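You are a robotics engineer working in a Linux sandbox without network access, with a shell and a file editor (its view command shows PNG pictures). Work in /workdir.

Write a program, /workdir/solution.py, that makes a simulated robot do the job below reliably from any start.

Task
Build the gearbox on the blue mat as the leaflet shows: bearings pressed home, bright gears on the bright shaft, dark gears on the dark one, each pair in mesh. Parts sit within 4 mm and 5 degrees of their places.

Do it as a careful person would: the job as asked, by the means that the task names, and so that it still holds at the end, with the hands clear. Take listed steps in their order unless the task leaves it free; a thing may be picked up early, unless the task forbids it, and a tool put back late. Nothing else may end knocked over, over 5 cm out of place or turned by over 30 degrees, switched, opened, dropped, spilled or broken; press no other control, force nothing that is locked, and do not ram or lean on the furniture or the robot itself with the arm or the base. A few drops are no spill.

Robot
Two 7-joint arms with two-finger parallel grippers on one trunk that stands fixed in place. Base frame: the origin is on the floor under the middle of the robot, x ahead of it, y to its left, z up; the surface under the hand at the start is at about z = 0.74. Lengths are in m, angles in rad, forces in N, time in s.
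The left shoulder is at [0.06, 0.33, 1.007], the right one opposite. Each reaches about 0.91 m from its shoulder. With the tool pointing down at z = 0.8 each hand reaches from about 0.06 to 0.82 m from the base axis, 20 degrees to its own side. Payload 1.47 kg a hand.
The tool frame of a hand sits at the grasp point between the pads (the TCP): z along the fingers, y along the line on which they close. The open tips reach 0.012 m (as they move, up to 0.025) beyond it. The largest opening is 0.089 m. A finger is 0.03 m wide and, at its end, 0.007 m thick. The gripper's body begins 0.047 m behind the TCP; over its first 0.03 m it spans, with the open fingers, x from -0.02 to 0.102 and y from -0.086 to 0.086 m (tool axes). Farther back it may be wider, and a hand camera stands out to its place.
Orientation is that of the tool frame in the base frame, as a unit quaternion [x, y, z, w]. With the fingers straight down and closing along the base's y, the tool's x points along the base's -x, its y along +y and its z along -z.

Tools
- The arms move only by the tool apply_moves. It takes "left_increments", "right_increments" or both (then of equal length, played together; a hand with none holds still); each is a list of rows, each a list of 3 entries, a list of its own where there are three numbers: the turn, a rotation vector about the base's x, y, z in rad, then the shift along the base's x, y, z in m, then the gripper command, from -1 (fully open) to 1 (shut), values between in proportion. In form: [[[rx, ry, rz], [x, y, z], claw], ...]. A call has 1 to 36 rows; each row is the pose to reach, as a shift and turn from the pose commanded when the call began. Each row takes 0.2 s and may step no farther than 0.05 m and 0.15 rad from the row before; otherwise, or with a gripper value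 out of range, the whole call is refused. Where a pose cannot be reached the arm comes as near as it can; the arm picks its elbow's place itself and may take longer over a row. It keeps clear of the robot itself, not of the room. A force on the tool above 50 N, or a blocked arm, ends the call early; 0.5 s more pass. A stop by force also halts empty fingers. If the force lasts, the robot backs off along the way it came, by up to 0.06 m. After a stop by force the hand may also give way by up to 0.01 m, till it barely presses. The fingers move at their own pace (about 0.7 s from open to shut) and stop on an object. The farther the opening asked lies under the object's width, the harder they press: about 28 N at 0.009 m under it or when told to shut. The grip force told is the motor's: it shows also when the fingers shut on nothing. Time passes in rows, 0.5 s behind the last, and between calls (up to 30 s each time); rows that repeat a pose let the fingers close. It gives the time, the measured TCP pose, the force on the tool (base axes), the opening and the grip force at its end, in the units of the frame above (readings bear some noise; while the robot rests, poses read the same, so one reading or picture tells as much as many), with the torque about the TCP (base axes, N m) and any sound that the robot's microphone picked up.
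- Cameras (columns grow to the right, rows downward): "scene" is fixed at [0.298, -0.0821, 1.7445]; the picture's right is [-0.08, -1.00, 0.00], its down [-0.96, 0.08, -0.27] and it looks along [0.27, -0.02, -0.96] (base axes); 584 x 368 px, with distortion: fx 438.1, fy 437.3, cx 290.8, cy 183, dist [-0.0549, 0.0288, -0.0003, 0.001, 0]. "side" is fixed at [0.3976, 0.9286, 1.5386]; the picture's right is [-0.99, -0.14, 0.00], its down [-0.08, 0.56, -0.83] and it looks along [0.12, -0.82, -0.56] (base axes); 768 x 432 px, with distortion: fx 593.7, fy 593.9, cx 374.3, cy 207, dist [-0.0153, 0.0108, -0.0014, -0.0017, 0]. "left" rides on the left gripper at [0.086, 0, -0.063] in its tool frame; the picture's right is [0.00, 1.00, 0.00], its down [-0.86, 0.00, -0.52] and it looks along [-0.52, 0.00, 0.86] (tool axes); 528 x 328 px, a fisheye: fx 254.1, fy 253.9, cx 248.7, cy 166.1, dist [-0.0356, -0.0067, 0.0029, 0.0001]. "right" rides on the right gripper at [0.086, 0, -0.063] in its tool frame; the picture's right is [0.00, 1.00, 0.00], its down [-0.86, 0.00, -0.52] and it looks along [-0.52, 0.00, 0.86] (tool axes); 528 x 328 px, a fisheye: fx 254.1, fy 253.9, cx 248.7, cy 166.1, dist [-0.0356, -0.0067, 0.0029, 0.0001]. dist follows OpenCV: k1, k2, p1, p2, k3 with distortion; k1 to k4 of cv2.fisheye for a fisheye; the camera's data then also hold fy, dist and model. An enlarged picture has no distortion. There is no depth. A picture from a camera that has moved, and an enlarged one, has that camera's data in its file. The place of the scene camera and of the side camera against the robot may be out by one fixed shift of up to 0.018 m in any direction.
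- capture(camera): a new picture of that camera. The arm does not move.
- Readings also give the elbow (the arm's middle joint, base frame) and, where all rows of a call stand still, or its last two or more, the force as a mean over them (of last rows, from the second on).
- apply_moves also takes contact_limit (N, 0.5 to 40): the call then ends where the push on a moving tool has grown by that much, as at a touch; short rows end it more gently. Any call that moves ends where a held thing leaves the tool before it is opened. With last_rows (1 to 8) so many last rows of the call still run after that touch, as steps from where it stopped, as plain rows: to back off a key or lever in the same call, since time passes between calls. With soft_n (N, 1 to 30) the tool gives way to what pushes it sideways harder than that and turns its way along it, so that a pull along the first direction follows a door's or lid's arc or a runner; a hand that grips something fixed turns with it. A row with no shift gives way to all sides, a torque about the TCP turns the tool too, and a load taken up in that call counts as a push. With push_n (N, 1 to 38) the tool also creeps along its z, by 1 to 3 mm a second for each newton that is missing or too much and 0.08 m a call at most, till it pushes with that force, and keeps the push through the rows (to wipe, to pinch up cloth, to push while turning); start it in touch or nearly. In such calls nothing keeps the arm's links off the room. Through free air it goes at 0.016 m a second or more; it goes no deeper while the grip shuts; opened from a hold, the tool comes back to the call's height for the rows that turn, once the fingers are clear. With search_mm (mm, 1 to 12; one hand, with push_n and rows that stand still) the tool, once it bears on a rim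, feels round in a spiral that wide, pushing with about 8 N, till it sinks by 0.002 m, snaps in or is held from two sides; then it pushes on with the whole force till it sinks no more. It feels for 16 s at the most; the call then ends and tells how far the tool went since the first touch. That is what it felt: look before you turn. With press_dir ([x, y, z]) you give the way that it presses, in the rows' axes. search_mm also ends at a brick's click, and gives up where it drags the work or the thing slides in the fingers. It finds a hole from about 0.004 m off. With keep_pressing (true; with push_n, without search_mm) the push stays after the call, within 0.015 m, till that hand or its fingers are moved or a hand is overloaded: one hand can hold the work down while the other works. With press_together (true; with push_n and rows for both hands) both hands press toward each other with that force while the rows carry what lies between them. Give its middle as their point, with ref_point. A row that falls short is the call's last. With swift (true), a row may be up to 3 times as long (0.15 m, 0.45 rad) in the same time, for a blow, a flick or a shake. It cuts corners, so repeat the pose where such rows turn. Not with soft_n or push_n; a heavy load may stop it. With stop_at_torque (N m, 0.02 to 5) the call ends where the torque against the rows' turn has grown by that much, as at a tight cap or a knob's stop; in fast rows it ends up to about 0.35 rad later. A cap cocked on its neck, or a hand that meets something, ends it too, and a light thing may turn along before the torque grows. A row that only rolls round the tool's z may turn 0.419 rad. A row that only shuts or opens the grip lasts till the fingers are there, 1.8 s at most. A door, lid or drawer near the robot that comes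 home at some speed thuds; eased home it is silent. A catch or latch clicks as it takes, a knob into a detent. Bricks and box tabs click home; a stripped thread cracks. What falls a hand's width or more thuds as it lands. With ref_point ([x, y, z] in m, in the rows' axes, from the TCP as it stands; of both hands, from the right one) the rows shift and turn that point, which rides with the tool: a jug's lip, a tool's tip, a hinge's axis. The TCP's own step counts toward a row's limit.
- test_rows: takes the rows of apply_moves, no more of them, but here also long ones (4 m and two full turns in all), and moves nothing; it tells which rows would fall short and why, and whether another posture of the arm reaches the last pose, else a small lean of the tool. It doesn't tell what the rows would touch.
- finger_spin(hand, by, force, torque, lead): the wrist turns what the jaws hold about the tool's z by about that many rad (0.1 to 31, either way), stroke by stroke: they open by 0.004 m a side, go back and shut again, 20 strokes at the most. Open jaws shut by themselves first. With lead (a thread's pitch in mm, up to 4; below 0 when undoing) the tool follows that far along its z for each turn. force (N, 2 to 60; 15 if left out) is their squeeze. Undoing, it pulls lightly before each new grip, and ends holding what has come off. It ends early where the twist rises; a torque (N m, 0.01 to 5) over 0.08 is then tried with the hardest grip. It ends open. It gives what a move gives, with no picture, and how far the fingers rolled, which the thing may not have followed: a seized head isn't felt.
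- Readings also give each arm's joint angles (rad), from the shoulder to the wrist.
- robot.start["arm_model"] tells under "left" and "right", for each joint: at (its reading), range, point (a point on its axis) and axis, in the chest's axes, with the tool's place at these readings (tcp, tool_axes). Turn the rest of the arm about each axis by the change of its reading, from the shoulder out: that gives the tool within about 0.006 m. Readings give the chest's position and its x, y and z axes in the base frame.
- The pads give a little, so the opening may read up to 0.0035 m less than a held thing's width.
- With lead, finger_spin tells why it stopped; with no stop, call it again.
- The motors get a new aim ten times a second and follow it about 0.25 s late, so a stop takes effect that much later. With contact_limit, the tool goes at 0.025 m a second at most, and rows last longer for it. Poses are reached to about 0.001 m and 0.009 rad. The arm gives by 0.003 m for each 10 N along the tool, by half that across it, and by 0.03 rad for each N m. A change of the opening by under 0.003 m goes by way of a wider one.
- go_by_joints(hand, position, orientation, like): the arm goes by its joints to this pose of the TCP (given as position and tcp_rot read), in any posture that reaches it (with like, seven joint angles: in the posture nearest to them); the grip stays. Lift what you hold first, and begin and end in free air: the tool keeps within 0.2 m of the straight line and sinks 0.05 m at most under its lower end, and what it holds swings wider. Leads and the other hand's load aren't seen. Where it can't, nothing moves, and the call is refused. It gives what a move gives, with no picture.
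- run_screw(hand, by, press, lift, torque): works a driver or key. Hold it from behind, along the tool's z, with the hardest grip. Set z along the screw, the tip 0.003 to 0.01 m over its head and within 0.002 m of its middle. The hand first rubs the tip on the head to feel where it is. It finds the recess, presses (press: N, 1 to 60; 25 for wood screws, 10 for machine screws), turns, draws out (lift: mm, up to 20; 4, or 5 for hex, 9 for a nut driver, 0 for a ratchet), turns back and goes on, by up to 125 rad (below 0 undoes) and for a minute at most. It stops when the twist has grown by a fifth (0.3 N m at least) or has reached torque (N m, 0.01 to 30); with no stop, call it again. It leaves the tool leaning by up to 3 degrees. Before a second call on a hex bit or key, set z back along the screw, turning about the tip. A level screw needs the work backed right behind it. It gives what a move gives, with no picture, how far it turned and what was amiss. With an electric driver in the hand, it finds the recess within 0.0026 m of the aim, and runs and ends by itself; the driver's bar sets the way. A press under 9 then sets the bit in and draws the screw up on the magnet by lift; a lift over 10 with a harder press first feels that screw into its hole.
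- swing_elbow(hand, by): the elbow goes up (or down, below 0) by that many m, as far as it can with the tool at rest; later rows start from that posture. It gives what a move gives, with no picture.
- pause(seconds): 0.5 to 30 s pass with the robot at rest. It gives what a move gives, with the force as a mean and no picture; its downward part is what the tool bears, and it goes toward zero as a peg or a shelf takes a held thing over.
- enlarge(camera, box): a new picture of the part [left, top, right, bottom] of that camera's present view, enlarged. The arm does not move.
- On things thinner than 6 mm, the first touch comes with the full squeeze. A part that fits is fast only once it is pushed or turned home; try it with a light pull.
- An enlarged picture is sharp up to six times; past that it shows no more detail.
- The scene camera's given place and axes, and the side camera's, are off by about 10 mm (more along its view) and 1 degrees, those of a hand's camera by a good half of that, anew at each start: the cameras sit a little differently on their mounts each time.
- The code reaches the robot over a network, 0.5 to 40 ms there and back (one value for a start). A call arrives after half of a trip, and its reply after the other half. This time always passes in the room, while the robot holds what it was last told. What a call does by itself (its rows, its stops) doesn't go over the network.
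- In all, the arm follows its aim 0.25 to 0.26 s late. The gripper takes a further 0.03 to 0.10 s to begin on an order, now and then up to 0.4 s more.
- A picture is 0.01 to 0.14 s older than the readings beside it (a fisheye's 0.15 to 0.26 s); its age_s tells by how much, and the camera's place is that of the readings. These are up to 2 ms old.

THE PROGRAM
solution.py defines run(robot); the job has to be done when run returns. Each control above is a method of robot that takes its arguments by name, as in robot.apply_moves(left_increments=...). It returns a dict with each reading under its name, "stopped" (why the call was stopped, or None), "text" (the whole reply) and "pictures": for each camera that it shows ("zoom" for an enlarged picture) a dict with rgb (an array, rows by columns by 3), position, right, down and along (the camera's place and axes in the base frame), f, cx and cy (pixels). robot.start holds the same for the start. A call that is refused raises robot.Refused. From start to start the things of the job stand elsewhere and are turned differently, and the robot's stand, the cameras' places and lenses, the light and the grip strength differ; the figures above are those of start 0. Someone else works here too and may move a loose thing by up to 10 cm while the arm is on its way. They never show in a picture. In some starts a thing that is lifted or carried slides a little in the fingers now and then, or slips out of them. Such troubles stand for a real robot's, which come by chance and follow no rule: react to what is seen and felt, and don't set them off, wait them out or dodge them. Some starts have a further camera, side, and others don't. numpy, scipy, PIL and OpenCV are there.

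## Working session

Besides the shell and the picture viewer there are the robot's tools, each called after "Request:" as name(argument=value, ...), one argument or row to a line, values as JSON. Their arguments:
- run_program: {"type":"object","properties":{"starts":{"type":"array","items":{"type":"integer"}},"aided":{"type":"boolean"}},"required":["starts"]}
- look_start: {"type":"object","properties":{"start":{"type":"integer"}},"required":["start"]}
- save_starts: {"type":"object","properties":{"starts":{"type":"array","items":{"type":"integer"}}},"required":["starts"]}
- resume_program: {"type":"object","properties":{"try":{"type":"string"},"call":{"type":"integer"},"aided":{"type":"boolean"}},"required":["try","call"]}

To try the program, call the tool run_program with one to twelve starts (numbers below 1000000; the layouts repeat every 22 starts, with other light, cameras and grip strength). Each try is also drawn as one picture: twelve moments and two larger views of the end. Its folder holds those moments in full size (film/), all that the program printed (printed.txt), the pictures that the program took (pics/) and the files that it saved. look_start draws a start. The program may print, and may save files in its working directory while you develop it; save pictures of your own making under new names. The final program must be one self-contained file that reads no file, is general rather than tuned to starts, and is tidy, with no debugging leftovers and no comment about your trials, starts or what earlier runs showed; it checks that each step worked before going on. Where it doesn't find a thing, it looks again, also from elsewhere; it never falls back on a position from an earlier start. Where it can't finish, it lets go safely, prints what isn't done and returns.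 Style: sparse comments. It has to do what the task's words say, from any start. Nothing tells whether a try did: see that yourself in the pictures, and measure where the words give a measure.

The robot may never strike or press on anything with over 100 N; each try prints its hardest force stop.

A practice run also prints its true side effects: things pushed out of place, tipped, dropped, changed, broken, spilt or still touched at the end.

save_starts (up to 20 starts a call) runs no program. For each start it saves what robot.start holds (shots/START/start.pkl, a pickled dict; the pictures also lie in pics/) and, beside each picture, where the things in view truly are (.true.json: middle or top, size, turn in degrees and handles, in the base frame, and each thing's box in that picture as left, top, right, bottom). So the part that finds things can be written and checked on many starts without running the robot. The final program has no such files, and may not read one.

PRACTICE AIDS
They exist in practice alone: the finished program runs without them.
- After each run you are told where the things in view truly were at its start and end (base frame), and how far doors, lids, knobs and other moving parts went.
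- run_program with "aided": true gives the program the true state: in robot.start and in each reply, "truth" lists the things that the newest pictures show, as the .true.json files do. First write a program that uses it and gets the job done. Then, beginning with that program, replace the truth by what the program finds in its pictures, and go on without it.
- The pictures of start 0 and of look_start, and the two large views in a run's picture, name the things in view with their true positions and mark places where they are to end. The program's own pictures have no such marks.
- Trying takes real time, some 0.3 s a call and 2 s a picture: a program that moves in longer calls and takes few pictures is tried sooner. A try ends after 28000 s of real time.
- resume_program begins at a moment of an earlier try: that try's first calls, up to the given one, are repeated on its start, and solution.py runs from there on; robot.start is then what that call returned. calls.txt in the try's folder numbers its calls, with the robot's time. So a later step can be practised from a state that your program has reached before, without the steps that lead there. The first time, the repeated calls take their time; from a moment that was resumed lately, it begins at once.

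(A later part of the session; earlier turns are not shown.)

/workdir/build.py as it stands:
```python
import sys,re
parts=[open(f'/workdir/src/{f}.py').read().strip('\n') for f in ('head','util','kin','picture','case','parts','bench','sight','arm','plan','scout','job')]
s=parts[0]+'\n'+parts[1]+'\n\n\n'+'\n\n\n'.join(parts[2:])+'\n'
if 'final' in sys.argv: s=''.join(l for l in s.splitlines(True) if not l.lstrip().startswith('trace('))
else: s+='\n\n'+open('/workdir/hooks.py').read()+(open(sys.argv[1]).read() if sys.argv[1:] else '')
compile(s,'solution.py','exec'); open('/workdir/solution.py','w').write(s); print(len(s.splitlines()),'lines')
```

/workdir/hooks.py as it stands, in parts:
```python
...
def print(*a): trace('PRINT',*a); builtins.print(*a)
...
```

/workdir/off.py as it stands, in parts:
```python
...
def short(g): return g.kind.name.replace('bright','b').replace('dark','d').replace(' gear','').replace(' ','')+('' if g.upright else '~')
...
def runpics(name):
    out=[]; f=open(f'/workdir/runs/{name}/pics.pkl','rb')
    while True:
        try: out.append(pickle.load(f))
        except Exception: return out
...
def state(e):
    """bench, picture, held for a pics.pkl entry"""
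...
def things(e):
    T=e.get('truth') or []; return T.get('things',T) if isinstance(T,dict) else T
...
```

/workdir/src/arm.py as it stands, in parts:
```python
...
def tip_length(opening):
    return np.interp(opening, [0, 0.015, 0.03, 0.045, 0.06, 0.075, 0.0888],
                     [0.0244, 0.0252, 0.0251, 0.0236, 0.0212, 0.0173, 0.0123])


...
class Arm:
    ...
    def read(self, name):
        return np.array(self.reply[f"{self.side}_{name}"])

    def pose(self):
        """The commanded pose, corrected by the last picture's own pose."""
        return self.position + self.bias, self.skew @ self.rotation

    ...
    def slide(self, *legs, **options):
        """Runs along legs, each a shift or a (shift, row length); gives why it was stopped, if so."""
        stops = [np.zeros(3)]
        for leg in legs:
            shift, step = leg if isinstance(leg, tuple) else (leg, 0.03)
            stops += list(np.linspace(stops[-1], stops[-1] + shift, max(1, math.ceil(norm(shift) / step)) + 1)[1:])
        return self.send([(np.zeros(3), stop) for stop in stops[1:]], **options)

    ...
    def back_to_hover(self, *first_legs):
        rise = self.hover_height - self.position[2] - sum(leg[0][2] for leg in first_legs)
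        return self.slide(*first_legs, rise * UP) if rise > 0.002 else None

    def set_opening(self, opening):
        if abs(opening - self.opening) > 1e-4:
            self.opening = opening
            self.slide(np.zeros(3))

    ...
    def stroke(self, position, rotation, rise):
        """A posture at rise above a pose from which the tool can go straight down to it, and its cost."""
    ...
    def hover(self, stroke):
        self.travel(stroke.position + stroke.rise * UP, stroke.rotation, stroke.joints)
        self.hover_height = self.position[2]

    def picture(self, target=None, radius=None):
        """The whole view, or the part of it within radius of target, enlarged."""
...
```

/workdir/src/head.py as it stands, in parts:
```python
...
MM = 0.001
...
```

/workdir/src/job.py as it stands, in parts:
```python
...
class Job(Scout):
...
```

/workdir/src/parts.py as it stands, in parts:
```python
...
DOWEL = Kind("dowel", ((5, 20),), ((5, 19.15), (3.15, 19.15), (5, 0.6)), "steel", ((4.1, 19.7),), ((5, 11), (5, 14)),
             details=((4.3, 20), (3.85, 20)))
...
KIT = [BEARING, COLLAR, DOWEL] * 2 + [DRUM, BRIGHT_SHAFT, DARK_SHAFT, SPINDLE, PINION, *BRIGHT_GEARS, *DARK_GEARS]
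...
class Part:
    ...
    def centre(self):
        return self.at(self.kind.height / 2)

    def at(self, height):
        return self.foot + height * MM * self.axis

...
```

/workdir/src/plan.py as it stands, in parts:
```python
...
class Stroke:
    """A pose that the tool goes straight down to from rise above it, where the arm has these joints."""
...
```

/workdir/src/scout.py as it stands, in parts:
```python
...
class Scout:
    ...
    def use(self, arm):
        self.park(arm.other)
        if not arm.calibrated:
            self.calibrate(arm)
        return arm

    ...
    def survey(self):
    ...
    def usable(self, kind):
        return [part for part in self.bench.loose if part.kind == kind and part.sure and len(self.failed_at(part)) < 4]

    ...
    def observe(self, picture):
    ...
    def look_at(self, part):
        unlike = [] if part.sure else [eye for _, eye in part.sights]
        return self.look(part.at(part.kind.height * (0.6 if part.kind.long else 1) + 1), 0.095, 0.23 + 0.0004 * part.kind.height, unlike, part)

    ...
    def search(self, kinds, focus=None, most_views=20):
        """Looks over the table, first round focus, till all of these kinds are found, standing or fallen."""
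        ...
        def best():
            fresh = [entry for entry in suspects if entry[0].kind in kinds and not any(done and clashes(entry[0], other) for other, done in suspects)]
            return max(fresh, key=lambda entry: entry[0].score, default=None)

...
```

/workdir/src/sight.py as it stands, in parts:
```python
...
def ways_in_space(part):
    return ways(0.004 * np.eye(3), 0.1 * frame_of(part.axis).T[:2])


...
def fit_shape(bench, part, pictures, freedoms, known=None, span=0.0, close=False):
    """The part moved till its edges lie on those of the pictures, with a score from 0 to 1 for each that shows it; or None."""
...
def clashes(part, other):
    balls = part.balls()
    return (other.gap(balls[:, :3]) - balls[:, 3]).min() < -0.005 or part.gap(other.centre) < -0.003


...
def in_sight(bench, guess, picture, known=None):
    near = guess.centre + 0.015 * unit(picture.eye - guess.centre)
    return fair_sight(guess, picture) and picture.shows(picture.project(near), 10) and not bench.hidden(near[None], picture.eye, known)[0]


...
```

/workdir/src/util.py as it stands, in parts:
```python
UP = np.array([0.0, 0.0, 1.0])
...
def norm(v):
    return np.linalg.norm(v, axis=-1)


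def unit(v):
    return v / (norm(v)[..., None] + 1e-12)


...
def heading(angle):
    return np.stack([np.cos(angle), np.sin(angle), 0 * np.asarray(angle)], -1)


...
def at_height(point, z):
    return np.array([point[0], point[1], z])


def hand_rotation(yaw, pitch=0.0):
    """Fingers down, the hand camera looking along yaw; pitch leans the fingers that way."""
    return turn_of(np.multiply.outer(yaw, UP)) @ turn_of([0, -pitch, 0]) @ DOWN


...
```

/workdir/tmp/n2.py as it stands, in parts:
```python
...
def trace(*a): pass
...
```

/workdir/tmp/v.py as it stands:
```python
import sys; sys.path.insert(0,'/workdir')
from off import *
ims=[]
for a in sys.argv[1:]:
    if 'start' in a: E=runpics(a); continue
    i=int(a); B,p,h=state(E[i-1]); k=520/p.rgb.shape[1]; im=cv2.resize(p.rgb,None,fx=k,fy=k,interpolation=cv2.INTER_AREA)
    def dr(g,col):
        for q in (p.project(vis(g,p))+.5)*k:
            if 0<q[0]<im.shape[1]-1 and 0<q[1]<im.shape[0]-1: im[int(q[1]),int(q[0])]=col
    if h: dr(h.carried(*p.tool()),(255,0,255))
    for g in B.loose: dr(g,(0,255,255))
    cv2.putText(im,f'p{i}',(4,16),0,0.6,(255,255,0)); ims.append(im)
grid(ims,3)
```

Request:
run_program(
  starts=[18,40,62,84],
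  aided=true,
)

```text
start 18: the program ran to its end; ended at 1064 s after 359 calls; force stops 0; side effects: none; picture: runs/030_start18/film.png
truly, at the start (base frame, m): long bright shaft middle [0.728, -0.301, 0.796], turned -89.0 degrees; dark shaft middle [0.729, -0.347, 0.791], turned -89.0 degrees; short yellow-plated spindle middle [0.554, -0.332, 0.771], turned -78.0 degrees; shift drum middle [0.574, -0.404, 0.782], turned -45.0 degrees; bronze thrust collar middle [0.5, -0.365, 0.744], turned -120.0 degrees; bronze thrust collar middle [0.52, -0.421, 0.744], turned 71.0 degrees; bright red-ringed gear middle [0.482, -0.199, 0.746], turned 139.0 degrees; dark red-ringed gear middle [0.56, 0.226, 0.746], turned 4.0 degrees; bright yellow-ringed gear middle [0.719, -0.174, 0.746], turned -91.0 degrees; dark yellow-ringed gear middle [0.426, -0.106, 0.746], turned 25.0 degrees; bright green-ringed gear middle [0.745, 0.166, 0.746], turned 179.0 degrees; dark green-ringed gear middle [0.592, -0.271, 0.746], turned 52.0 degrees; bright blue-ringed gear middle [0.556, 0.06, 0.746], turned -53.0 degrees; dark blue-ringed gear middle [0.715, 0.014, 0.746], turned 45.0 degrees; white-ringed kick pinion middle [0.648, 0.193, 0.746], turned 14.0 degrees; ball bearing middle [0.518, -0.492, 0.745], turned -167.0 degrees
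truly, at the end (base frame, m): long bright shaft middle [0.728, -0.301, 0.796], turned -89.0 degrees; dark shaft middle [0.729, -0.347, 0.791], turned -89.0 degrees; short yellow-plated spindle middle [0.554, -0.332, 0.771], turned -78.0 degrees; shift drum middle [0.574, -0.404, 0.782], turned -45.0 degrees; bronze thrust collar middle [0.5, -0.365, 0.744], turned -120.0 degrees; hollow dowel middle [0.672, -0.1, 0.745], turned -98.0 degrees; bronze thrust collar middle [0.52, -0.421, 0.744], turned 71.0 degrees; hollow dowel middle [0.563, -0.106, 0.795], turned 59.0 degrees; bright red-ringed gear middle [0.482, -0.199, 0.746], turned 139.0 degrees; dark red-ringed gear middle [0.56, 0.226, 0.746], turned 4.0 degrees; bright yellow-ringed gear middle [0.719, -0.174, 0.746], turned -91.0 degrees; dark yellow-ringed gear middle [0.426, -0.106, 0.746], turned 25.0 degrees; bright green-ringed gear middle [0.745, 0.166, 0.746], turned 179.0 degrees; dark green-ringed gear middle [0.592, -0.271, 0.746], turned 52.0 degrees; bright blue-ringed gear middle [0.556, 0.06, 0.746], turned -53.0 degrees; dark blue-ringed gear middle [0.715, 0.014, 0.746], turned 45.0 degrees
The dowel: there is no room to take hold of it.
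The dowel: there is no room to take hold of it.
The dowel: it was not found.
The dowel: there is no room to take hold of it.
The dowel: there is no room to take hold of it.
The dowel: it was not found.
The dowel: there is no room to take hold of it.
The dowel: there is no room to take hold of it.
The dowel: there is no room to take hold of it.
The dowel: there is no room to take hold of it.
The dowel: there is no room to take hold of it.
The dowel: there is no room to take hold of it.
The dowel: it was not found.
Stopped: the dowel could not be fitted. Not fitted: dowel.

start 40: the program ran to its end; ended at 932 s after 413 calls; force stops 0; side effects: none; picture: runs/030_start40/film.png
truly, at the start (base frame, m): long bright shaft middle [0.728, -0.301, 0.796], turned -89.0 degrees; dark shaft middle [0.729, -0.347, 0.791], turned -89.0 degrees; short yellow-plated spindle middle [0.554, -0.332, 0.771], turned -78.0 degrees; shift drum middle [0.574, -0.404, 0.782], turned -45.0 degrees; bronze thrust collar middle [0.5, -0.364, 0.744], turned -120.0 degrees; bronze thrust collar middle [0.52, -0.421, 0.744], turned 71.0 degrees; hollow dowel middle [0.698, -0.237, 0.75], turned 57.0 degrees; bright red-ringed gear middle [0.482, -0.198, 0.746], turned 139.0 degrees; dark red-ringed gear middle [0.56, 0.227, 0.746], turned 4.0 degrees; bright yellow-ringed gear middle [0.719, -0.174, 0.746], turned -91.0 degrees; dark yellow-ringed gear middle [0.426, -0.106, 0.746], turned 25.0 degrees; bright green-ringed gear middle [0.745, 0.166, 0.746], turned 179.0 degrees; dark green-ringed gear middle [0.593, -0.271, 0.746], turned 52.0 degrees; bright blue-ringed gear middle [0.556, 0.06, 0.746], turned -53.0 degrees; dark blue-ringed gear middle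 [0.715, 0.015, 0.746], turned 45.0 degrees; white-ringed kick pinion middle [0.648, 0.193, 0.746], turned 14.0 degrees
truly, at the end (base frame, m): long bright shaft middle [0.728, -0.301, 0.796], turned -89.0 degrees; dark shaft middle [0.729, -0.347, 0.791], turned -89.0 degrees; short yellow-plated spindle middle [0.554, -0.332, 0.771], turned -78.0 degrees; shift drum middle [0.574, -0.404, 0.782], turned -45.0 degrees; bronze thrust collar middle [0.5, -0.364, 0.744], turned -120.0 degrees; hollow dowel middle [0.659, -0.23, 0.795], turned 28.0 degrees; bronze thrust collar middle [0.52, -0.421, 0.744], turned 71.0 degrees; hollow dowel middle [0.563, -0.106, 0.795], turned 58.0 degrees; bright red-ringed gear middle [0.482, -0.198, 0.746], turned 139.0 degrees; dark red-ringed gear middle [0.56, 0.227, 0.746], turned 4.0 degrees; bright yellow-ringed gear middle [0.719, -0.174, 0.746], turned -91.0 degrees; dark yellow-ringed gear middle [0.426, -0.106, 0.746], turned 25.0 degrees; bright green-ringed gear middle [0.745, 0.166, 0.746], turned 179.0 degrees; dark green-ringed gear middle [0.593, -0.271, 0.746], turned 52.0 degrees; bright blue-ringed gear middle [0.556, 0.06, 0.746], turned -53.0 degrees; dark blue-ringed gear middle [0.715, 0.015, 0.746], turned 45.0 degrees
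The dowel: it is not where it was seen.
The dowel: there is no room to take hold of it.
The dowel: there is no room to take hold of it.
The gearbox is built.

start 62: the program ran to its end; ended at 1778 s after 618 calls; force stops 0; side effects: none; picture: runs/030_start62/film.png
truly, at the start (base frame, m): long bright shaft middle [0.728, -0.301, 0.796], turned -89.0 degrees; dark shaft middle [0.729, -0.347, 0.791], turned -89.0 degrees; short yellow-plated spindle middle [0.554, -0.332, 0.771], turned -78.0 degrees; shift drum middle [0.574, -0.404, 0.782], turned -45.0 degrees; bronze thrust collar middle [0.5, -0.365, 0.744], turned -120.0 degrees; bronze thrust collar middle [0.52, -0.421, 0.744], turned 71.0 degrees; hollow dowel middle [0.698, -0.237, 0.75], turned 57.0 degrees; bright red-ringed gear middle [0.482, -0.199, 0.746], turned 139.0 degrees; dark red-ringed gear middle [0.56, 0.226, 0.746], turned 4.0 degrees; bright yellow-ringed gear middle [0.719, -0.174, 0.746], turned -91.0 degrees; dark yellow-ringed gear middle [0.426, -0.106, 0.746], turned 25.0 degrees; bright green-ringed gear middle [0.745, 0.166, 0.746], turned 179.0 degrees; dark green-ringed gear middle [0.592, -0.271, 0.746], turned 52.0 degrees; bright blue-ringed gear middle [0.556, 0.06, 0.746], turned -53.0 degrees; dark blue-ringed gear middle [0.715, 0.014, 0.746], turned 45.0 degrees; white-ringed kick pinion middle [0.648, 0.193, 0.746], turned 14.0 degrees
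truly, at the end (base frame, m): long bright shaft middle [0.728, -0.301, 0.796], turned -89.0 degrees; dark shaft middle [0.729, -0.347, 0.791], turned -89.0 degrees; short yellow-plated spindle middle [0.554, -0.332, 0.771], turned -78.0 degrees; shift drum middle [0.574, -0.404, 0.782], turned -45.0 degrees; bronze thrust collar middle [0.5, -0.365, 0.744], turned -120.0 degrees; hollow dowel middle [0.671, -0.1, 0.745], turned -97.0 degrees; bronze thrust collar middle [0.52, -0.421, 0.744], turned 71.0 degrees; hollow dowel middle [0.563, -0.106, 0.795], turned 58.0 degrees; bright red-ringed gear middle [0.482, -0.199, 0.746], turned 139.0 degrees; dark red-ringed gear middle [0.56, 0.226, 0.746], turned 4.0 degrees; bright yellow-ringed gear middle [0.719, -0.174, 0.746], turned -91.0 degrees; dark yellow-ringed gear middle [0.426, -0.106, 0.746], turned 25.0 degrees; bright green-ringed gear middle [0.745, 0.166, 0.746], turned 179.0 degrees; dark green-ringed gear middle [0.592, -0.271, 0.746], turned 52.0 degrees; bright blue-ringed gear middle [0.556, 0.06, 0.746], turned -53.0 degrees; dark blue-ringed gear middle [0.715, 0.014, 0.746], turned 45.0 degrees
The dowel: there is no room to take hold of it.
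The dowel: there is no room to take hold of it.
The dowel: there is no room to take hold of it.
The dowel: there is no room to take hold of it.
The dowel: it is not where it was seen.
The dowel: there is no room to take hold of it.
The dowel: there is no room to take hold of it.
The dowel: it is not where it was seen.
The dowel: it was not found.
The dowel: there is no room to take hold of it.
The dowel: there is no room to take hold of it.
The dowel: it was not found.
The dowel: there is no room to take hold of it.
Stopped: the dowel could not be fitted. Not fitted: dowel.

start 84: the program ran to its end; ended at 1264 s after 401 calls; force stops 0; side effects: none; picture: runs/030_start84/film.png
truly, at the start (base frame, m): long bright shaft middle [0.728, -0.301, 0.796], turned -89.0 degrees; dark shaft middle [0.729, -0.347, 0.791], turned -89.0 degrees; short yellow-plated spindle middle [0.554, -0.332, 0.771], turned -78.0 degrees; shift drum middle [0.574, -0.404, 0.782], turned -45.0 degrees; bronze thrust collar middle [0.5, -0.365, 0.744], turned -120.0 degrees; bronze thrust collar middle [0.52, -0.421, 0.744], turned 71.0 degrees; bright red-ringed gear middle [0.482, -0.199, 0.746], turned 139.0 degrees; dark red-ringed gear middle [0.56, 0.226, 0.746], turned 4.0 degrees; bright yellow-ringed gear middle [0.719, -0.174, 0.746], turned -91.0 degrees; dark yellow-ringed gear middle [0.426, -0.106, 0.746], turned 25.0 degrees; bright green-ringed gear middle [0.745, 0.166, 0.746], turned 179.0 degrees; dark green-ringed gear middle [0.592, -0.271, 0.746], turned 52.0 degrees; bright blue-ringed gear middle [0.556, 0.06, 0.746], turned -53.0 degrees; dark blue-ringed gear middle [0.715, 0.014, 0.746], turned 45.0 degrees; white-ringed kick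 pinion middle [0.648, 0.193, 0.746], turned 14.0 degrees; ball bearing middle [0.518, -0.492, 0.745], turned -167.0 degrees
truly, at the end (base frame, m): long bright shaft middle [0.728, -0.301, 0.796], turned -89.0 degrees; dark shaft middle [0.729, -0.347, 0.791], turned -89.0 degrees; short yellow-plated spindle middle [0.554, -0.332, 0.771], turned -78.0 degrees; shift drum middle [0.574, -0.404, 0.782], turned -45.0 degrees; bronze thrust collar middle [0.5, -0.365, 0.744], turned -120.0 degrees; hollow dowel middle [0.676, -0.098, 0.745], turned -96.0 degrees; bronze thrust collar middle [0.52, -0.421, 0.744], turned 71.0 degrees; hollow dowel middle [0.563, -0.106, 0.795], turned 58.0 degrees; bright red-ringed gear middle [0.482, -0.199, 0.746], turned 139.0 degrees; dark red-ringed gear middle [0.56, 0.226, 0.746], turned 4.0 degrees; bright yellow-ringed gear middle [0.719, -0.174, 0.746], turned -91.0 degrees; dark yellow-ringed gear middle [0.426, -0.106, 0.746], turned 25.0 degrees; bright green-ringed gear middle [0.745, 0.166, 0.746], turned 179.0 degrees; dark green-ringed gear middle [0.592, -0.271, 0.746], turned 52.0 degrees; bright blue-ringed gear middle [0.556, 0.06, 0.746], turned -53.0 degrees; dark blue-ringed gear middle [0.715, 0.014, 0.746], turned 45.0 degrees
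The dowel: there is no room to take hold of it.
The dowel: there is no room to take hold of it.
The dowel: there is no room to take hold of it.
The dowel: there is no room to take hold of it.
The dowel: it was not found.
The dowel: there is no room to take hold of it.
The dowel: there is no room to take hold of it.
The dowel: there is no room to take hold of it.
The dowel: there is no room to take hold of it.
The dowel: it was not found.
Stopped: the dowel could not be fitted. Not fitted: dowel.
```

```bash
cd /workdir; for n in 18 40 62 84; do echo == $n; grep -vE " search | combed|case offset|joints|lowered| load " runs/030_start$n/log.txt | awk '/STEP dowel 0/{f=1} f' | uniq -f3 | cut -c1-210 | grep -v " loose " | head -26; done
```

```text
== 18
77s #35 p15 STEP dowel 0
80s #37 p16 plan dowel@[661.3 -98.8 749.9] s0.78x3 None
114s #39 p17 hover None None
125s #41 p17 dragged [c0.4 yaw1.18 p-0.00 o0 d0.0] [42.  0.  0.] [40.72  1.38 -0.87] [ 0.  -0.7 -0.4]
126s #42 p17 STEP dowel 1
130s #46 p19 plan dowel@[ 698.7 -237.7  749.9] s0.69x6 right c0.0 [c0.0 yaw2.36 p-0.00 o20 d0.0] [c0.0 yaw2.36 p-0.00 o14 d0.0] held[ 0.  0. 36.] p0.00 out[0. 0.] to [ 563. -106.  785.] t0.00
133s #49 p20 hover dowel@[ 698.7 -236.4  749.9] s0.71x1 [-0.03  1.26  0.  ]
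137s #51 p20 gripped 9.20 10.00 [-0.1 -0.7 -0.2] [ 0.15  0.82 -0.01  1.4   0.01  0.92  0.93]
137s #52 p21 held [-0.21  0.    0.19] look 0.65 [ 1.45  0.04 -1.12] -0.27
178s #98 p40 above dowel@[ 563.3 -106.2  795.2] s0.64x1 [ 0.15 -0.09  0.33]
178s #98 p40 STEP dowel 0
206s #108 p45 examined dowel~@[ 672.3 -101.   745.4]ax[-0.97  0.16  0.18] s0.46x2 -> dowel~@[ 672.5 -100.6  745.4]ax[-0.97  0.16  0.18] s0.29x3 dowel~@[ 672.8 -100.7  744.9]ax[-0.99  0.13  0.  ] s0.44x3
206s #108 p45 plan dowel~@[ 672.8 -100.7  744.9]ax[-0.99  0.13  0.  ] s0.44x3 None
206s #108 p45 PRINT The dowel: there is no room to take hold of it.
206s #108 p45 STEP dowel 1
206s #108 p45 plan dowel~@[ 672.8 -100.7  744.9]ax[-0.99  0.13  0.  ] s0.44x3 None
206s #108 p45 PRINT The dowel: there is no room to take hold of it.
206s #108 p45 STEP dowel 2
310s #138 p59 examined dowel~@[612.  -64.8 783.3]ax[-0.82 -0.16  0.54] s0.22x2 -> dowel~@[608.8 -62.9 783.3]ax[-0.81 -0.23  0.54] s0.10x3 None
322s #145 p62 examined dowel~@[710.5 248.7 742.4]ax[-0.    0.98  0.21] s0.18x2 -> dowel~@[708.7 249.7 742.4]ax[-0.21  0.96  0.21] s0.05x3 None
347s #152 p65 PRINT The dowel: it was not found.
347s #152 p65 STEP dowel 3
374s #164 p71 examined dowel~@[ 672.2 -100.8  744.9]ax[-0.99  0.13  0.  ] s0.44x2 -> dowel~@[ 672.7 -101.1  744.9]ax[-1.   0.1  0. ] s0.38x3 dowel~@[ 672.6 -101.   744.9]ax[-1.    0.09  0.  ] s0.41x3
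386s #170 p74 examined dowel@[ 671.5 -112.9  787.1]ax[-0.11 -0.34  0.94] s0.37x3 -> dowel@[ 671.  -113.1  787.1]ax[-0.11 -0.34  0.94] s0.13x3 dowel@[ 671.5 -115.5  783.9]ax[-0.12 -0.07  0.99] s0.43x3
386s #170 p74 plan dowel@[ 671.5 -115.5  783.9]ax[-0.12 -0.07  0.99] s0.43x3 None
386s #170 p74 PRINT The dowel: there is no room to take hold of it.
== 40
103s #45 p19 STEP dowel 0
110s #47 p20 plan dowel@[660.6 -98.4 750.3] s0.67x4 None
146s #49 p21 hover None None
157s #51 p21 dragged [c0.5 yaw1.18 p-0.00 o0 d0.0] [42.  0.  0.] [43.41 -0.7  -1.69] [ 0.3 -0.1 -0.3]
159s #52 p21 STEP dowel 1
162s #56 p23 plan dowel@[ 697.8 -235.9  750.3] s0.54x7 right c0.0 [c0.0 yaw2.49 p-0.00 o20 d0.0] [c0.0 yaw2.49 p-0.00 o14 d0.0] held[ 0.  0. 36.] p0.00 out[0. 0.] to [ 562. -105.  785.] t0.00
165s #59 p24 hover dowel@[ 698.1 -235.9  750.3] s0.73x1 [0.28 0.1  0.  ]
169s #61 p24 gripped 9.90 10.00 [-0.2 -0.5 -1.1] [ 0.15  0.82 -0.01  1.4   0.01  0.93  0.79]
169s #62 p25 held [-0.14  0.    0.95] look 0.62 [ 1.01 -0.16 -1.25] -0.09
191s #84 p32 above dowel@[ 562.6 -105.1  795.8] s0.63x1 [0.25 0.15 0.54]
191s #84 p32 STEP dowel 0
196s #88 p34 plan dowel@[ 541.6 -190.8  767.3] s0.32x3 right c0.2 [c0.2 yaw3.40 p-0.00 o20 d0.0] [c0.0 yaw3.40 p-0.00 o14 d0.0] held[ 4.  0. 36.] p0.00 out[-10.  17.] to [ 659. -229.  785.] t0.00
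202s #91 p35 hover dowel@[ 544.9 -189.4  767.6] s0.19x1 [3.33 1.41 0.29]
202s #91 p35 PRINT The dowel: it is not where it was seen.
202s #91 p35 STEP dowel 1
222s #103 p41 examined dowel~@[ 575.1 -210.8  788.4]ax[ 0.63  0.78 -0.02] s0.45x3 -> dowel~@[ 574.5 -209.7  788.4]ax[ 0.83  0.56 -0.02] s0.21x3 dowel~@[ 573.6 -208.6  789.9]ax[0.8  0.59 0.08] s0.27x3
242s #109 p44 examined dowel~@[609.5 -61.1 774.4]ax[ 0.66 -0.74  0.14] s0.48x2 -> dowel~@[611.3 -63.1 774.4]ax[ 0.75 -0.65  0.14] s0.18x3 dowel~@[611.3 -62.4 776.4]ax[-0.7   0.68  0.19] s0.22x3
251s #115 p47 examined dowel~@[636.5 -72.5 777. ]ax[ 0.89 -0.39  0.23] s0.34x2 -> dowel~@[637.2 -73.7 777. ]ax[ 0.91 -0.34  0.23] s0.16x3 dowel~@[636.8 -73.8 775.5]ax[ 0.94 -0.35  0.05] s0.33x2
251s #115 p47 plan dowel~@[636.8 -73.8 775.5]ax[ 0.94 -0.35  0.05] s0.33x2 None
268s #118 p48 hover None None
278s #120 p48 dragged [c0.5 yaw2.75 p-0.00 o0 d0.0] [-24.25  14.     0.  ] [-22.09  11.76  -1.29] [ 2.8 -1.4 -1.3]
280s #121 p48 STEP dowel 2
286s #127 p51 examined dowel~@[611.7 -61.9 774.9]ax[ 0.94 -0.35  0.05] s0.33x2 -> dowel~@[611.  -61.6 774.9]ax[ 0.94 -0.33  0.05] s0.28x3 dowel~@[607.5 -58.3 779.3]ax[-0.93  0.2   0.32] s0.10x3
286s #127 p51 plan dowel~@[611.  -61.6 774.9]ax[ 0.94 -0.33  0.05] s0.28x3 None
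286s #127 p51 PRINT The dowel: there is no room to take hold of it.
286s #127 p51 STEP dowel 3
== 62
104s #44 p18 STEP dowel 0
107s #46 p19 plan dowel@[661.4 -98.4 749.8] s0.73x3 None
141s #48 p20 hover None None
151s #50 p20 dragged [c0.5 yaw1.18 p-0.00 o0 d0.0] [42.  0.  0.] [42.52 -0.85 -0.99] [0.2 0.2 0.3]
154s #51 p20 STEP dowel 1
158s #55 p22 plan dowel@[ 698.4 -236.3  749.8] s0.70x5 right c0.0 [c0.0 yaw2.36 p-0.00 o20 d0.0] [c0.0 yaw2.36 p-0.00 o14 d0.0] held[ 0.  0. 36.] p0.00 out[0. 0.] to [ 563. -105.  785.] t0.00
161s #58 p23 hover dowel@[ 697.8 -235.8  749.8] s0.75x1 [-0.52  0.58  0.  ]
165s #60 p23 gripped 9.70 10.00 [-0.4 -0.1  0.6] [ 0.15  0.82 -0.01  1.41  0.01  0.92  0.92]
165s #61 p24   truth hollow dowel [ 1.94  0.84 -0.51] tilt 1
165s #61 p24 held [ 0.25  0.   -0.31] look 0.63 [ 0.29  0.01 -0.82] -0.19
185s #79 p29 above dowel@[ 562.9 -105.4  795. ] s0.57x1 [ 0.06 -0.25  0.22]
185s #79 p29 STEP dowel 0
208s #89 p34 examined dowel~@[671.1 -99.3 744.8]ax[-0.99  0.11  0.  ] s0.38x2 -> dowel~@[670.9 -98.9 744.8]ax[-0.99  0.12  0.  ] s0.33x3 dowel~@[670.9 -98.9 744.8]ax[ 0.99 -0.12  0.  ] s0.33x3
208s #89 p34 plan dowel~@[670.9 -98.9 744.8]ax[ 0.99 -0.12  0.  ] s0.33x3 None
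208s #89 p34 PRINT The dowel: there is no room to take hold of it.
208s #89 p34 STEP dowel 1
208s #89 p34 plan dowel~@[670.9 -98.9 744.8]ax[ 0.99 -0.12  0.  ] s0.33x3 None
208s #89 p34 PRINT The dowel: there is no room to take hold of it.
208s #89 p34 STEP dowel 2
251s #99 p39 examined dowel@[ 569.4 -105.3  819.3]ax[0.54 0.09 0.84] s0.33x2 -> dowel@[ 568.8 -106.7  819.3]ax[0.54 0.09 0.84] s0.05x3 dowel~@[ 569.3 -104.8  802.5]ax[-0.72 -0.23  0.65] s0.10x3
267s #107 p43 examined dowel~@[579.9 -56.8 773.9]ax[-1.    0.07  0.04] s0.43x3 -> dowel~@[582.7 -60.1 773.9]ax[-1.    0.04  0.04] s0.58x2 dowel~@[579.2 -60.  773.6]ax[-1.    0.03  0.03] s0.58x2
267s #107 p43 plan dowel~@[579.2 -60.  773.6]ax[-1.    0.03  0.03] s0.58x2 None
267s #107 p43 PRINT The dowel: there is no room to take hold of it.
267s #107 p43 STEP dowel 3
267s #107 p43 plan dowel~@[579.2 -60.  773.6]ax[-1.    0.03  0.03] s0.58x2 None
267s #107 p43 PRINT The dowel: there is no room to take hold of it.
== 84
81s #36 p15 STEP dowel 0
84s #38 p16 plan dowel@[660.2 -97.9 750. ] s0.75x3 None
118s #40 p17 hover None None
128s #42 p17 dragged [c0.4 yaw1.18 p-0.00 o0 d0.0] [42.  0.  0.] [43.16  0.44 -1.53] [0.  0.2 0.9]
130s #43 p17 STEP dowel 1
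134s #47 p19 plan dowel@[ 697.4 -236.4  750. ] s0.69x5 right c0.0 [c0.0 yaw2.36 p-0.00 o20 d0.0] [c0.0 yaw2.36 p-0.00 o14 d0.0] held[ 0.  0. 36.] p0.00 out[0. 0.] to [ 562. -106.  785.] t0.00
137s #50 p20 hover dowel@[ 697.3 -236.   750. ] s0.78x1 [-0.09  0.41  0.  ]
141s #52 p20 gripped 9.90 10.00 [ 0.6 -0.3  0. ] [ 0.16  0.82 -0.02  1.4   0.02  0.92  0.93]
141s #53 p21   truth hollow dowel [ 2.89 -0.14  0.85] tilt 2
141s #53 p21 held [1.68 0.   0.81] look 0.59 [ 0.37  0.1  -0.51] -0.30
143s #54 p21 replanned [c0.0 yaw2.36 p0.00 o14 d0.0] dowel@[ 562.3 -105.5  795. ]
161s #71 p26 above dowel@[ 562.3 -105.7  795.4] s0.63x1 [ 0.02 -0.14  0.38]
161s #71 p26 STEP dowel 0
192s #81 p31 examined dowel~@[671.4 -96.1 745. ]ax[-1.    0.06  0.  ] s0.54x2 -> dowel~@[671.6 -96.  745. ]ax[-1.    0.07  0.  ] s0.57x3 dowel~@[671.5 -96.  745. ]ax[ 1.   -0.07  0.  ] s0.56x3
192s #81 p31 plan dowel~@[671.6 -96.  745. ]ax[-1.    0.07  0.  ] s0.57x3 None
207s #84 p32 hover dowel~@[673.1 -95.3 745.4]ax[-1.    0.07  0.  ] s0.74x1 [1.53 0.63 0.4 ]
218s #86 p32 dragged [c0.8 yaw2.81 p-0.22 o0 d0.0] [42.  0.  0.] [42.21 -0.39 -1.72] [ 0.5 -0.9 -0.7]
220s #87 p32 STEP dowel 1
236s #94 p35 examined dowel~@[713.4 -97.5 745. ]ax[-1.    0.07  0.  ] s0.57x3 -> dowel~@[711.  -95.6 745. ]ax[-1.    0.04  0.  ] s0.00x3 None
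259s #104 p40 examined dowel@[ 568.6 -105.4  817.1]ax[0.55 0.05 0.84] s0.36x2 -> dowel@[ 567.2 -108.5  817.1]ax[0.55 0.05 0.84] s0.02x3 dowel~@[ 569.1 -105.1  806. ]ax[0.85 0.05 0.52] s0.07x3
274s #110 p43 examined dowel~@[ 690.7 -191.3  774.9]ax[ 0.22  0.97 -0.07] s0.27x2 -> dowel~@[ 691.3 -189.9  774.9]ax[ 0.24  0.97 -0.07] s0.02x3 dowel@[ 691.6 -191.7  802. ] s0.27x3
292s #120 p48 examined dowel~@[673.8 -98.6 745.7]ax[-1.    0.08 -0.  ] s0.48x3 -> dowel~@[673.6 -98.2 745.7]ax[-1.    0.08 -0.  ] s0.30x3 dowel~@[673.6 -98.2 745. ]ax[ 1.   -0.08  0.  ] s0.39x3
292s #120 p48 plan dowel~@[673.6 -98.2 745. ]ax[ 1.   -0.08  0.  ] s0.39x3 None
308s #123 p49 hover None None
319s #125 p49 dragged [c0.3 yaw0.79 p-0.00 o0 d0.0] [42.  0.  0.] [42.7  -0.25 -1.92] [-0.3  0.   0. ]
320s #126 p49 STEP dowel 2
```

```bash
cd /workdir
cat > tmp/bg.py <<'E'
exec(open('/workdir/off.py').read())
import re,os
SH={short(Part(k,0*UP,UP)):k for k in KIT}
def parse(t):
    out=[]
    for m in re.finditer(r'(\w+)~?@\[([^\]]*)\](?:ax\[([^\]]*)\])? s([\d.]+)x(\d+)',t):
        k=SH[m[1]]; c=np.array(m[2].split(),float)*MM; a=unit(np.array(m[3].split(),float)) if m[3] else UP
        out.append(Part(k,c-a*k.height/2*MM,a,((float(m[4]),UP),)*int(m[5])))
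    return out
def cases(run):
    L=open(f'/workdir/runs/{run}/log.txt').read().splitlines(); first=next((int(re.search(r' p(\d+)',l)[1]) for l in L if ' STEP ' in l),None); seat=first
    for l in L:
        p=int(re.search(r' p(\d+)',l)[1]) if ' p' in l else 0
        if ' above ' in l: seat=p
        if ' examined ' in l and first and p>first:
            f=parse(l.split('->')[1])
            if f: yield first,seat,p,max(f,key=lambda x:x.score)
if __name__=='__main__':
  for run in sys.argv[1:]:
    C=[c for c in cases(run) if c[3].score>0.2]
    if not C: continue
    E=runpics(run); first=C[0][0]; old=[state(dict(e,mount=E[first]['mount'] if e['arm']==E[first]['arm'] else e['mount'],grey=E[first]['grey']))[1] for e in E[2:first] if e['arm']=='right']
    seen=[]
    for first,seat,p,part in C:
        if any(norm(part.centre-s)<0.003 for s in seen): continue
        seen.append(part.centre)
        pics=old+[state(E[seat-1])[1]]; B,_,_=state(E[p-1]); B.loose=[g for g in B.loose if not clashes(g,part)]
        d=min([norm(t['centre']-part.centre) for e in E[p-3:p] for t in things(e) if part.kind.name.split()[-1] in t['name']]+[1])
        sc=[]
        for q in pics:
            if in_sight(B,part,q):
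                f=fit_shape(B,part,[q],0.3*ways_in_space(part))
                if f: sc.append(f.score)
        print(run[:3],run[9:],short(part),(part.centre*1e3).round(),'%.2f'%part.score,'TRUE' if d<0.006 else 'ph  ',np.round(sorted(sc)[::-1][:6],2),flush=True)
E
timeout 550 python tmp/bg.py 030_start18 030_start40 030_start62 030_start84 028_start18 028_start12 028_start17 028_start20 027_start5 027_start10 027_start11 027_start8 027_start6 2>&1 | tail -90
```

```text
030 18 dowel~ [ 673. -101.  745.] 0.44 TRUE [0. 0.]
030 18 dowel [ 672. -116.  784.] 0.43 ph   [0.39 0.39 0.36 0.3 ]
030 18 dowel~ [612. -63. 773.] 0.44 ph   [0.71 0.71 0.6  0.55 0.49]
030 18 dowel [560. -64. 782.] 0.38 ph   []
030 18 dowel [ 556. -155.  785.] 0.34 ph   [0.54 0.45 0.28]
030 18 dowel [ 552. -157.  785.] 0.38 ph   [0.41 0.4  0.39 0.38 0.35 0.35]
030 40 dowel~ [ 574. -209.  790.] 0.27 ph   [0.37 0.24 0.2  0.16 0.15 0.13]
030 40 dowel~ [611. -62. 776.] 0.22 ph   [0.44 0.24 0.23 0.23 0.22 0.14]
030 40 dowel~ [637. -74. 776.] 0.33 ph   [0.45 0.38 0.27 0.07 0.  ]
030 40 dowel~ [673. -84. 745.] 0.53 TRUE [0.52 0.   0.   0.   0.  ]
030 40 dowel~ [ 688. -178.  749.] 0.21 ph   []
030 40 dowel~ [677. -82. 745.] 0.41 TRUE [0. 0. 0. 0.]
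030 40 dowel~ [681. -87. 745.] 0.51 TRUE [0.07 0.04 0.04 0.02 0.  ]
030 40 dowel~ [685. -87. 745.] 0.48 TRUE [0.11 0.09 0.08 0.06 0.02]
030 62 dowel~ [671. -99. 745.] 0.33 TRUE [0. 0.]
030 62 dowel~ [583. -60. 774.] 0.58 ph   [0.55 0.38 0.31 0.3 ]
030 62 dowel~ [611. -62. 778.] 0.21 ph   [0.24 0.17 0.17 0.14 0.13]
030 62 dowel~ [ 787. -334.  743.] 0.29 ph   []
030 62 dowel~ [637. -74. 776.] 0.29 ph   [0.58 0.53 0.49 0.17]
030 62 dowel [ 684. -184.  785.] 0.30 ph   [0.42 0.23 0.17]
030 62 dowel~ [611. -62. 774.] 0.22 ph   [0.43 0.32 0.28 0.19 0.09]
030 62 dowel [663. -60. 786.] 0.28 ph   [0.4  0.32 0.32 0.26]
030 62 dowel~ [640. -65. 776.] 0.28 ph   [0.59 0.15 0.11 0.08]
030 62 dowel [ 568. -211.  785.] 0.23 ph   [0.43 0.36 0.33 0.33 0.33]
030 62 dowel [ 549. -158.  786.] 0.22 ph   [0.42 0.37 0.34 0.33 0.29 0.24]
030 62 dowel~ [ 787. -323.  745.] 0.33 ph   [0.65 0.42 0.39]
030 62 dowel~ [608. -60. 775.] 0.25 ph   [0.43 0.35 0.31 0.25 0.2 ]
030 84 dowel~ [672. -96. 745.] 0.57 TRUE [0.17 0.12 0.09]
030 84 dowel [ 692. -192.  802.] 0.27 ph   [0.11 0.07 0.06 0.01]
030 84 dowel [ 563. -105.  795.] 0.53 TRUE [0.61 0.49 0.3  0.15 0.1 ]
030 84 dowel~ [676. -97. 745.] 0.35 TRUE [0.13 0.1  0.  ]
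030 84 dowel [ 552. -156.  784.] 0.44 ph   [0.44 0.42 0.4  0.38 0.38 0.33]
030 84 dowel [659. -64. 785.] 0.41 ph   [0.42 0.41 0.39 0.37]
030 84 dowel~ [608. -62. 774.] 0.37 ph   [0.31 0.22 0.2  0.18 0.15]
030 84 dowel [557. -63. 784.] 0.39 ph   [0.35 0.35 0.28 0.23 0.21]
028 18 dyellow [ 426. -106.  746.] 0.72 TRUE [0.96 0.95 0.94]
028 18 dowel [661. -99. 750.] 0.69 TRUE [0.85 0.6 ]
028 18 dowel~ [ 831. -275.  818.] 0.49 ph   [0.66]
028 18 dowel [ 564. -106.  795.] 0.57 TRUE [0.51 0.44 0.33 0.02]
028 17 byellow [654.  97. 745.] 0.79 TRUE [0.82 0.72 0.67 0.57 0.46]
028 20 dshaft [ 715. -357.  791.] 0.62 TRUE [0.71 0.44 0.14]
027 5 kickpinion [611.  -6. 782.] 0.81 ph   [0.51 0.46 0.17 0.12 0.08]
027 5 kickpinion [471.   7. 743.] 0.23 ph   [0.62 0.59 0.58]
027 11 dred [406.  66. 746.] 0.61 TRUE [0.93 0.9 ]
```

```bash
cd /workdir && grep -E "dragged|plan dowel|hover" runs/030_start40/log.txt | cut -c1-200 | tail -22; grep -n "dragged" runs/030_start84/log.txt | cut -c1-100; timeout 60 python tmp/v.py 030_start84 31 32 49
```

```text
251s #115 p47 plan dowel~@[636.8 -73.8 775.5]ax[ 0.94 -0.35  0.05] s0.33x2 None
268s #118 p48 hover None None
278s #120 p48 dragged [c0.5 yaw2.75 p-0.00 o0 d0.0] [-24.25  14.     0.  ] [-22.09  11.76  -1.29] [ 2.8 -1.4 -1.3]
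286s #127 p51 plan dowel~@[611.  -61.6 774.9]ax[ 0.94 -0.33  0.05] s0.28x3 None
286s #127 p51 plan dowel~@[611.  -61.6 774.9]ax[ 0.94 -0.33  0.05] s0.28x3 None
355s #141 p58 plan dowel~@[672.6 -83.5 744.8]ax[ 1.   -0.02  0.02] s0.53x3 None
364s #143 p59 hover dowel~@[672.7 -83.7 745.1]ax[ 1.   -0.02  0.02] s0.65x1 [ 0.13 -0.2   0.29]
374s #145 p59 dragged [c0.4 yaw2.38 p-0.21 o0 d0.0] [42.  0.  0.] [35.36 -2.49 -1.38] [ 0.2 -0.4  0.7]
568s #226 p98 plan dowel~@[674.2 -84.9 746.3]ax[ 1.   -0.05 -0.01] s0.43x3 None
582s #228 p99 hover None None
593s #230 p99 dragged [c0.4 yaw5.52 p0.21 o0 d0.0] [42.  0.  0.] [33.76 -1.49 -2.92] [-0.2 -0.7 -0.2]
656s #253 p110 plan dowel~@[676.7 -82.4 745.3]ax[-0.99  0.11  0.  ] s0.41x3 None
665s #255 p111 hover dowel~@[677.9 -82.8 745.6]ax[-0.99  0.11  0.  ] s0.65x1 [ 1.18 -0.39  0.29]
675s #257 p111 dragged [c2.2 yaw2.38 p-0.21 o0 d0.0] [42.  0.  0.] [29.32 -2.19 -2.6 ] [-0.1  0.4  0.1]
718s #274 p119 plan dowel~@[680.7 -86.8 744.7]ax[ 0.98 -0.17  0.  ] s0.51x3 None
735s #276 p120 hover dowel~@[680.7 -87.4 745. ]ax[ 0.98 -0.18  0.  ] s0.28x1 [-0.03 -0.59  0.29]
746s #278 p120 dragged [c0.4 yaw0.00 p-0.00 o0 d0.0] [ 40.57 -10.87   0.  ] [ 41.6  -12.14  -1.67] [ 0.3 -0.5 -0.3]
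790s #297 p129 plan dowel~@[684.9 -87.1 745.3]ax[ 1.   -0.07  0.  ] s0.48x3 None
806s #299 p130 hover dowel~@[684.9 -87.1 745.6]ax[ 1.   -0.08  0.  ] s0.62x1 [-0.02  0.02  0.29]
817s #301 p130 dragged [c1.9 yaw0.00 p-0.00 o0 d0.0] [ 40.57 -10.87   0.  ] [ 40.79 -12.43  -2.17] [-0.4  0.7 -0.1]
842s #314 p136 plan dowel@[698.7 -89.4 750.3] s0.66x3 right c0.6 [c0.6 yaw1.83 p-0.00 o20 d0.0] [c0.0 yaw1.83 p-0.00 o14 d0.0] held[ 0.  0. 36.] p0.00 out[0. 0.] to [ 659. -229.  785.] t0.00
847s #317 p137 hover dowel@[699.2 -88.1 750.6] s0.61x1 [0.49 1.27 0.29]
23:128s #42 p17 dragged [c0.4 yaw1.18 p-0.00 o0 d0.0] [42.  0.  0.] [43.16  0.44 -1.53] [0.  0.2 0.9
53:218s #86 p32 dragged [c0.8 yaw2.81 p-0.22 o0 d0.0] [42.  0.  0.] [42.21 -0.39 -1.72] [ 0.5 -0.9 -
75:319s #125 p49 dragged [c0.3 yaw0.79 p-0.00 o0 d0.0] [42.  0.  0.] [42.7  -0.25 -1.92] [-0.3  0.  
88:384s #146 p58 dragged [c0.3 yaw3.93 p-0.00 o0 d0.0] [42.  0.  0.] [42.16 -0.57 -1.92] [ 0.4 -0.4 
106:464s #175 p71 dragged [c0.7 yaw6.28 p-0.00 o0 d0.0] [42.  0.  0.] [28.2  -0.02 -1.2 ] [0.6 1.4 0
```

View /workdir/tmp/m.png

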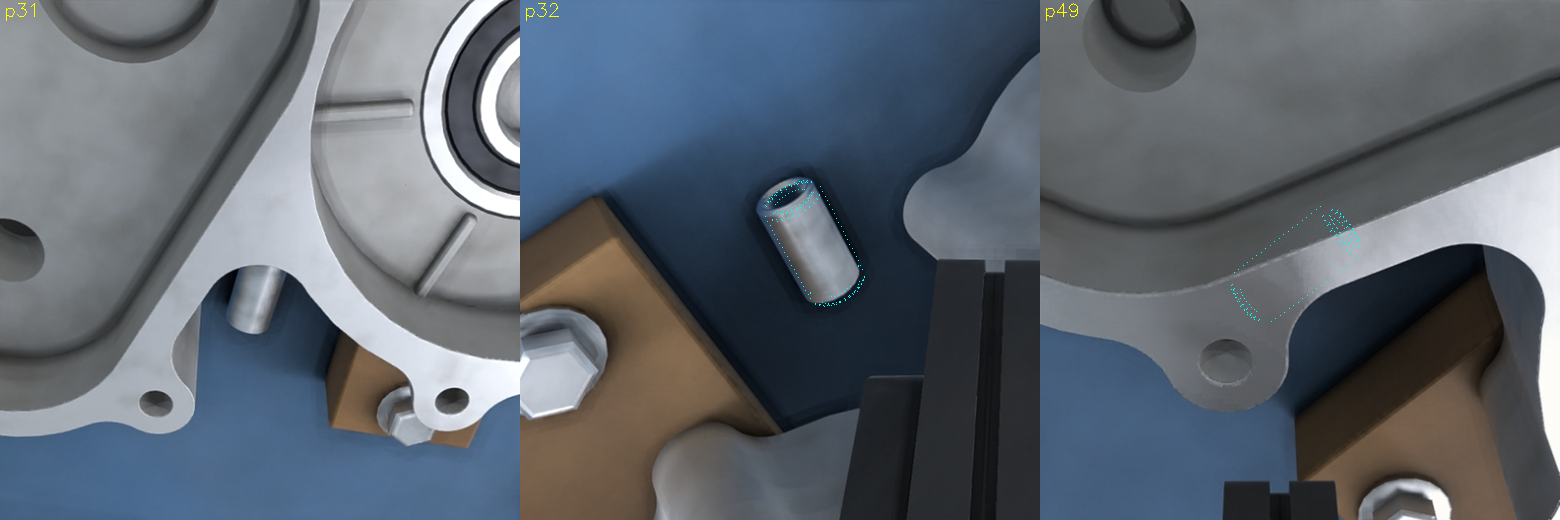

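```bash
cd /workdir && cat > tmp/x_drag2.py <<'E'
import os
def _mode():
    for k in range(99):
        try: os.close(os.open(f'/workdir/tmp/lock{k}',os.O_CREAT|os.O_EXCL)); return k
        except FileExistsError: pass
def _tr(c):
    T=_S.get('truth'); T=T.get('things',T) if isinstance(T,dict) else T
    t=min(T,key=lambda t:norm(t['centre']-c)); return np.array(t['centre']),t
def _stroke(job,c,top,theta,way,along,lat,press,length,pitch=0):
    arm=job.use(job.right); best=None
    for yaw in (theta,theta+math.pi):
        R=hand_rotation(yaw%6.283,pitch if yaw==theta else -pitch)
        p=at_height(c,top)+along*MM*heading(theta)+lat*MM*heading(theta+math.pi/2)+tip_length(0.0)*UP
        j,cost=arm.stroke(p,R,0.05)
        if j is not None and (best is None or cost<best.cost): best=Stroke(cost,p,R,j,0.05,0.0,None,None)
    arm.set_opening(0.0)
    if not arm.hover_height or norm(arm.rotation-best.rotation).max()>0.01: arm.hover(best)
    arm.picture(c,0.05); down=best.position-arm.pose()[0]
    s=arm.slide(at_height(down,0),(down[2]+0.004)*UP,(-0.008*UP,0.001),contact_limit=2)
    z=(arm.read('position')-best.position)*1e3
    arm.slide((-press*MM*UP,0.001),(length*MM*heading(way),0.001),np.zeros(3),np.zeros(3))
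    f=arm.read('ft_force'); arm.picture(c,0.05); c1,t1=_tr(c)
    arm.back_to_hover((0.004*UP,0.001)); arm.picture(c,0.06); c2,t2=_tr(c)
    trace('STROKE th%.0f way%.0f al%.0f lat%.0f press%.1f len%.0f pitch%.2f'%(math.degrees(theta),math.degrees(way),along,lat,press,length,pitch),'touch',bool(s),z,'F',f,'under',(c1-c)*1e3,t1.get('tilt'),'after',(c2-c)*1e3,t2.get('tilt'),t2.get('turn'))
    return c2,t2
def _run(robot):
    mode=_mode()%4; job=Job(robot); job.survey(); B=job.bench; r=math.radians
    ds=sorted(job.usable(DOWEL),key=lambda p:-p.centre[1]); top=ds[0].at(20)[2]; press=(1.0,1.5,0.7,2.0)[mode]
    job.observe(job.look_at(ds[0])); c=ds[0].centre; B.loose.remove(ds[0])
    for k in range(3):
        c,t=_stroke(job,c,top,r(45),r(35 if k==0 else 0),6,3.5 if k==0 else 0,press,8) if k==0 else _stroke(job,c,top,r(20),r(10),6,0,press,8)
        if t.get('tilt',0)>20: break
    job.observe(job.look_at(ds[1])); c=ds[1].centre; B.loose=[p for p in B.loose if p.kind is not DOWEL]
    for th,way,al,lat,pitch in ((0,0,6,3.5,0),(0,180,-6,0,0),(0,20,0,0,0),(0,180,-8,3.5,0),(90,0,0,0,0),(0,180,0,0,0)):
        c,t=_stroke(job,c,top,r(th+10),r(way+10),al,lat,press,8,pitch)
        if t.get('tilt',0)>20: break
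    if t.get('tilt',0)<20: c,t=_stroke(job,c,top,r(100),r(100),11,0,1.5,18)
    if t.get('tilt',0)>20:
        trace('lying',t)
        for way,al in ((0,0),(180,-4),(0,6)):
            c,t=_stroke(job,c,top-0.01,r(10),r(way+10),al,0,press,2*(12-abs(al)))
E
rm -f tmp/lock*; python build.py tmp/x_drag2.py
```

```text
2345 lines
```

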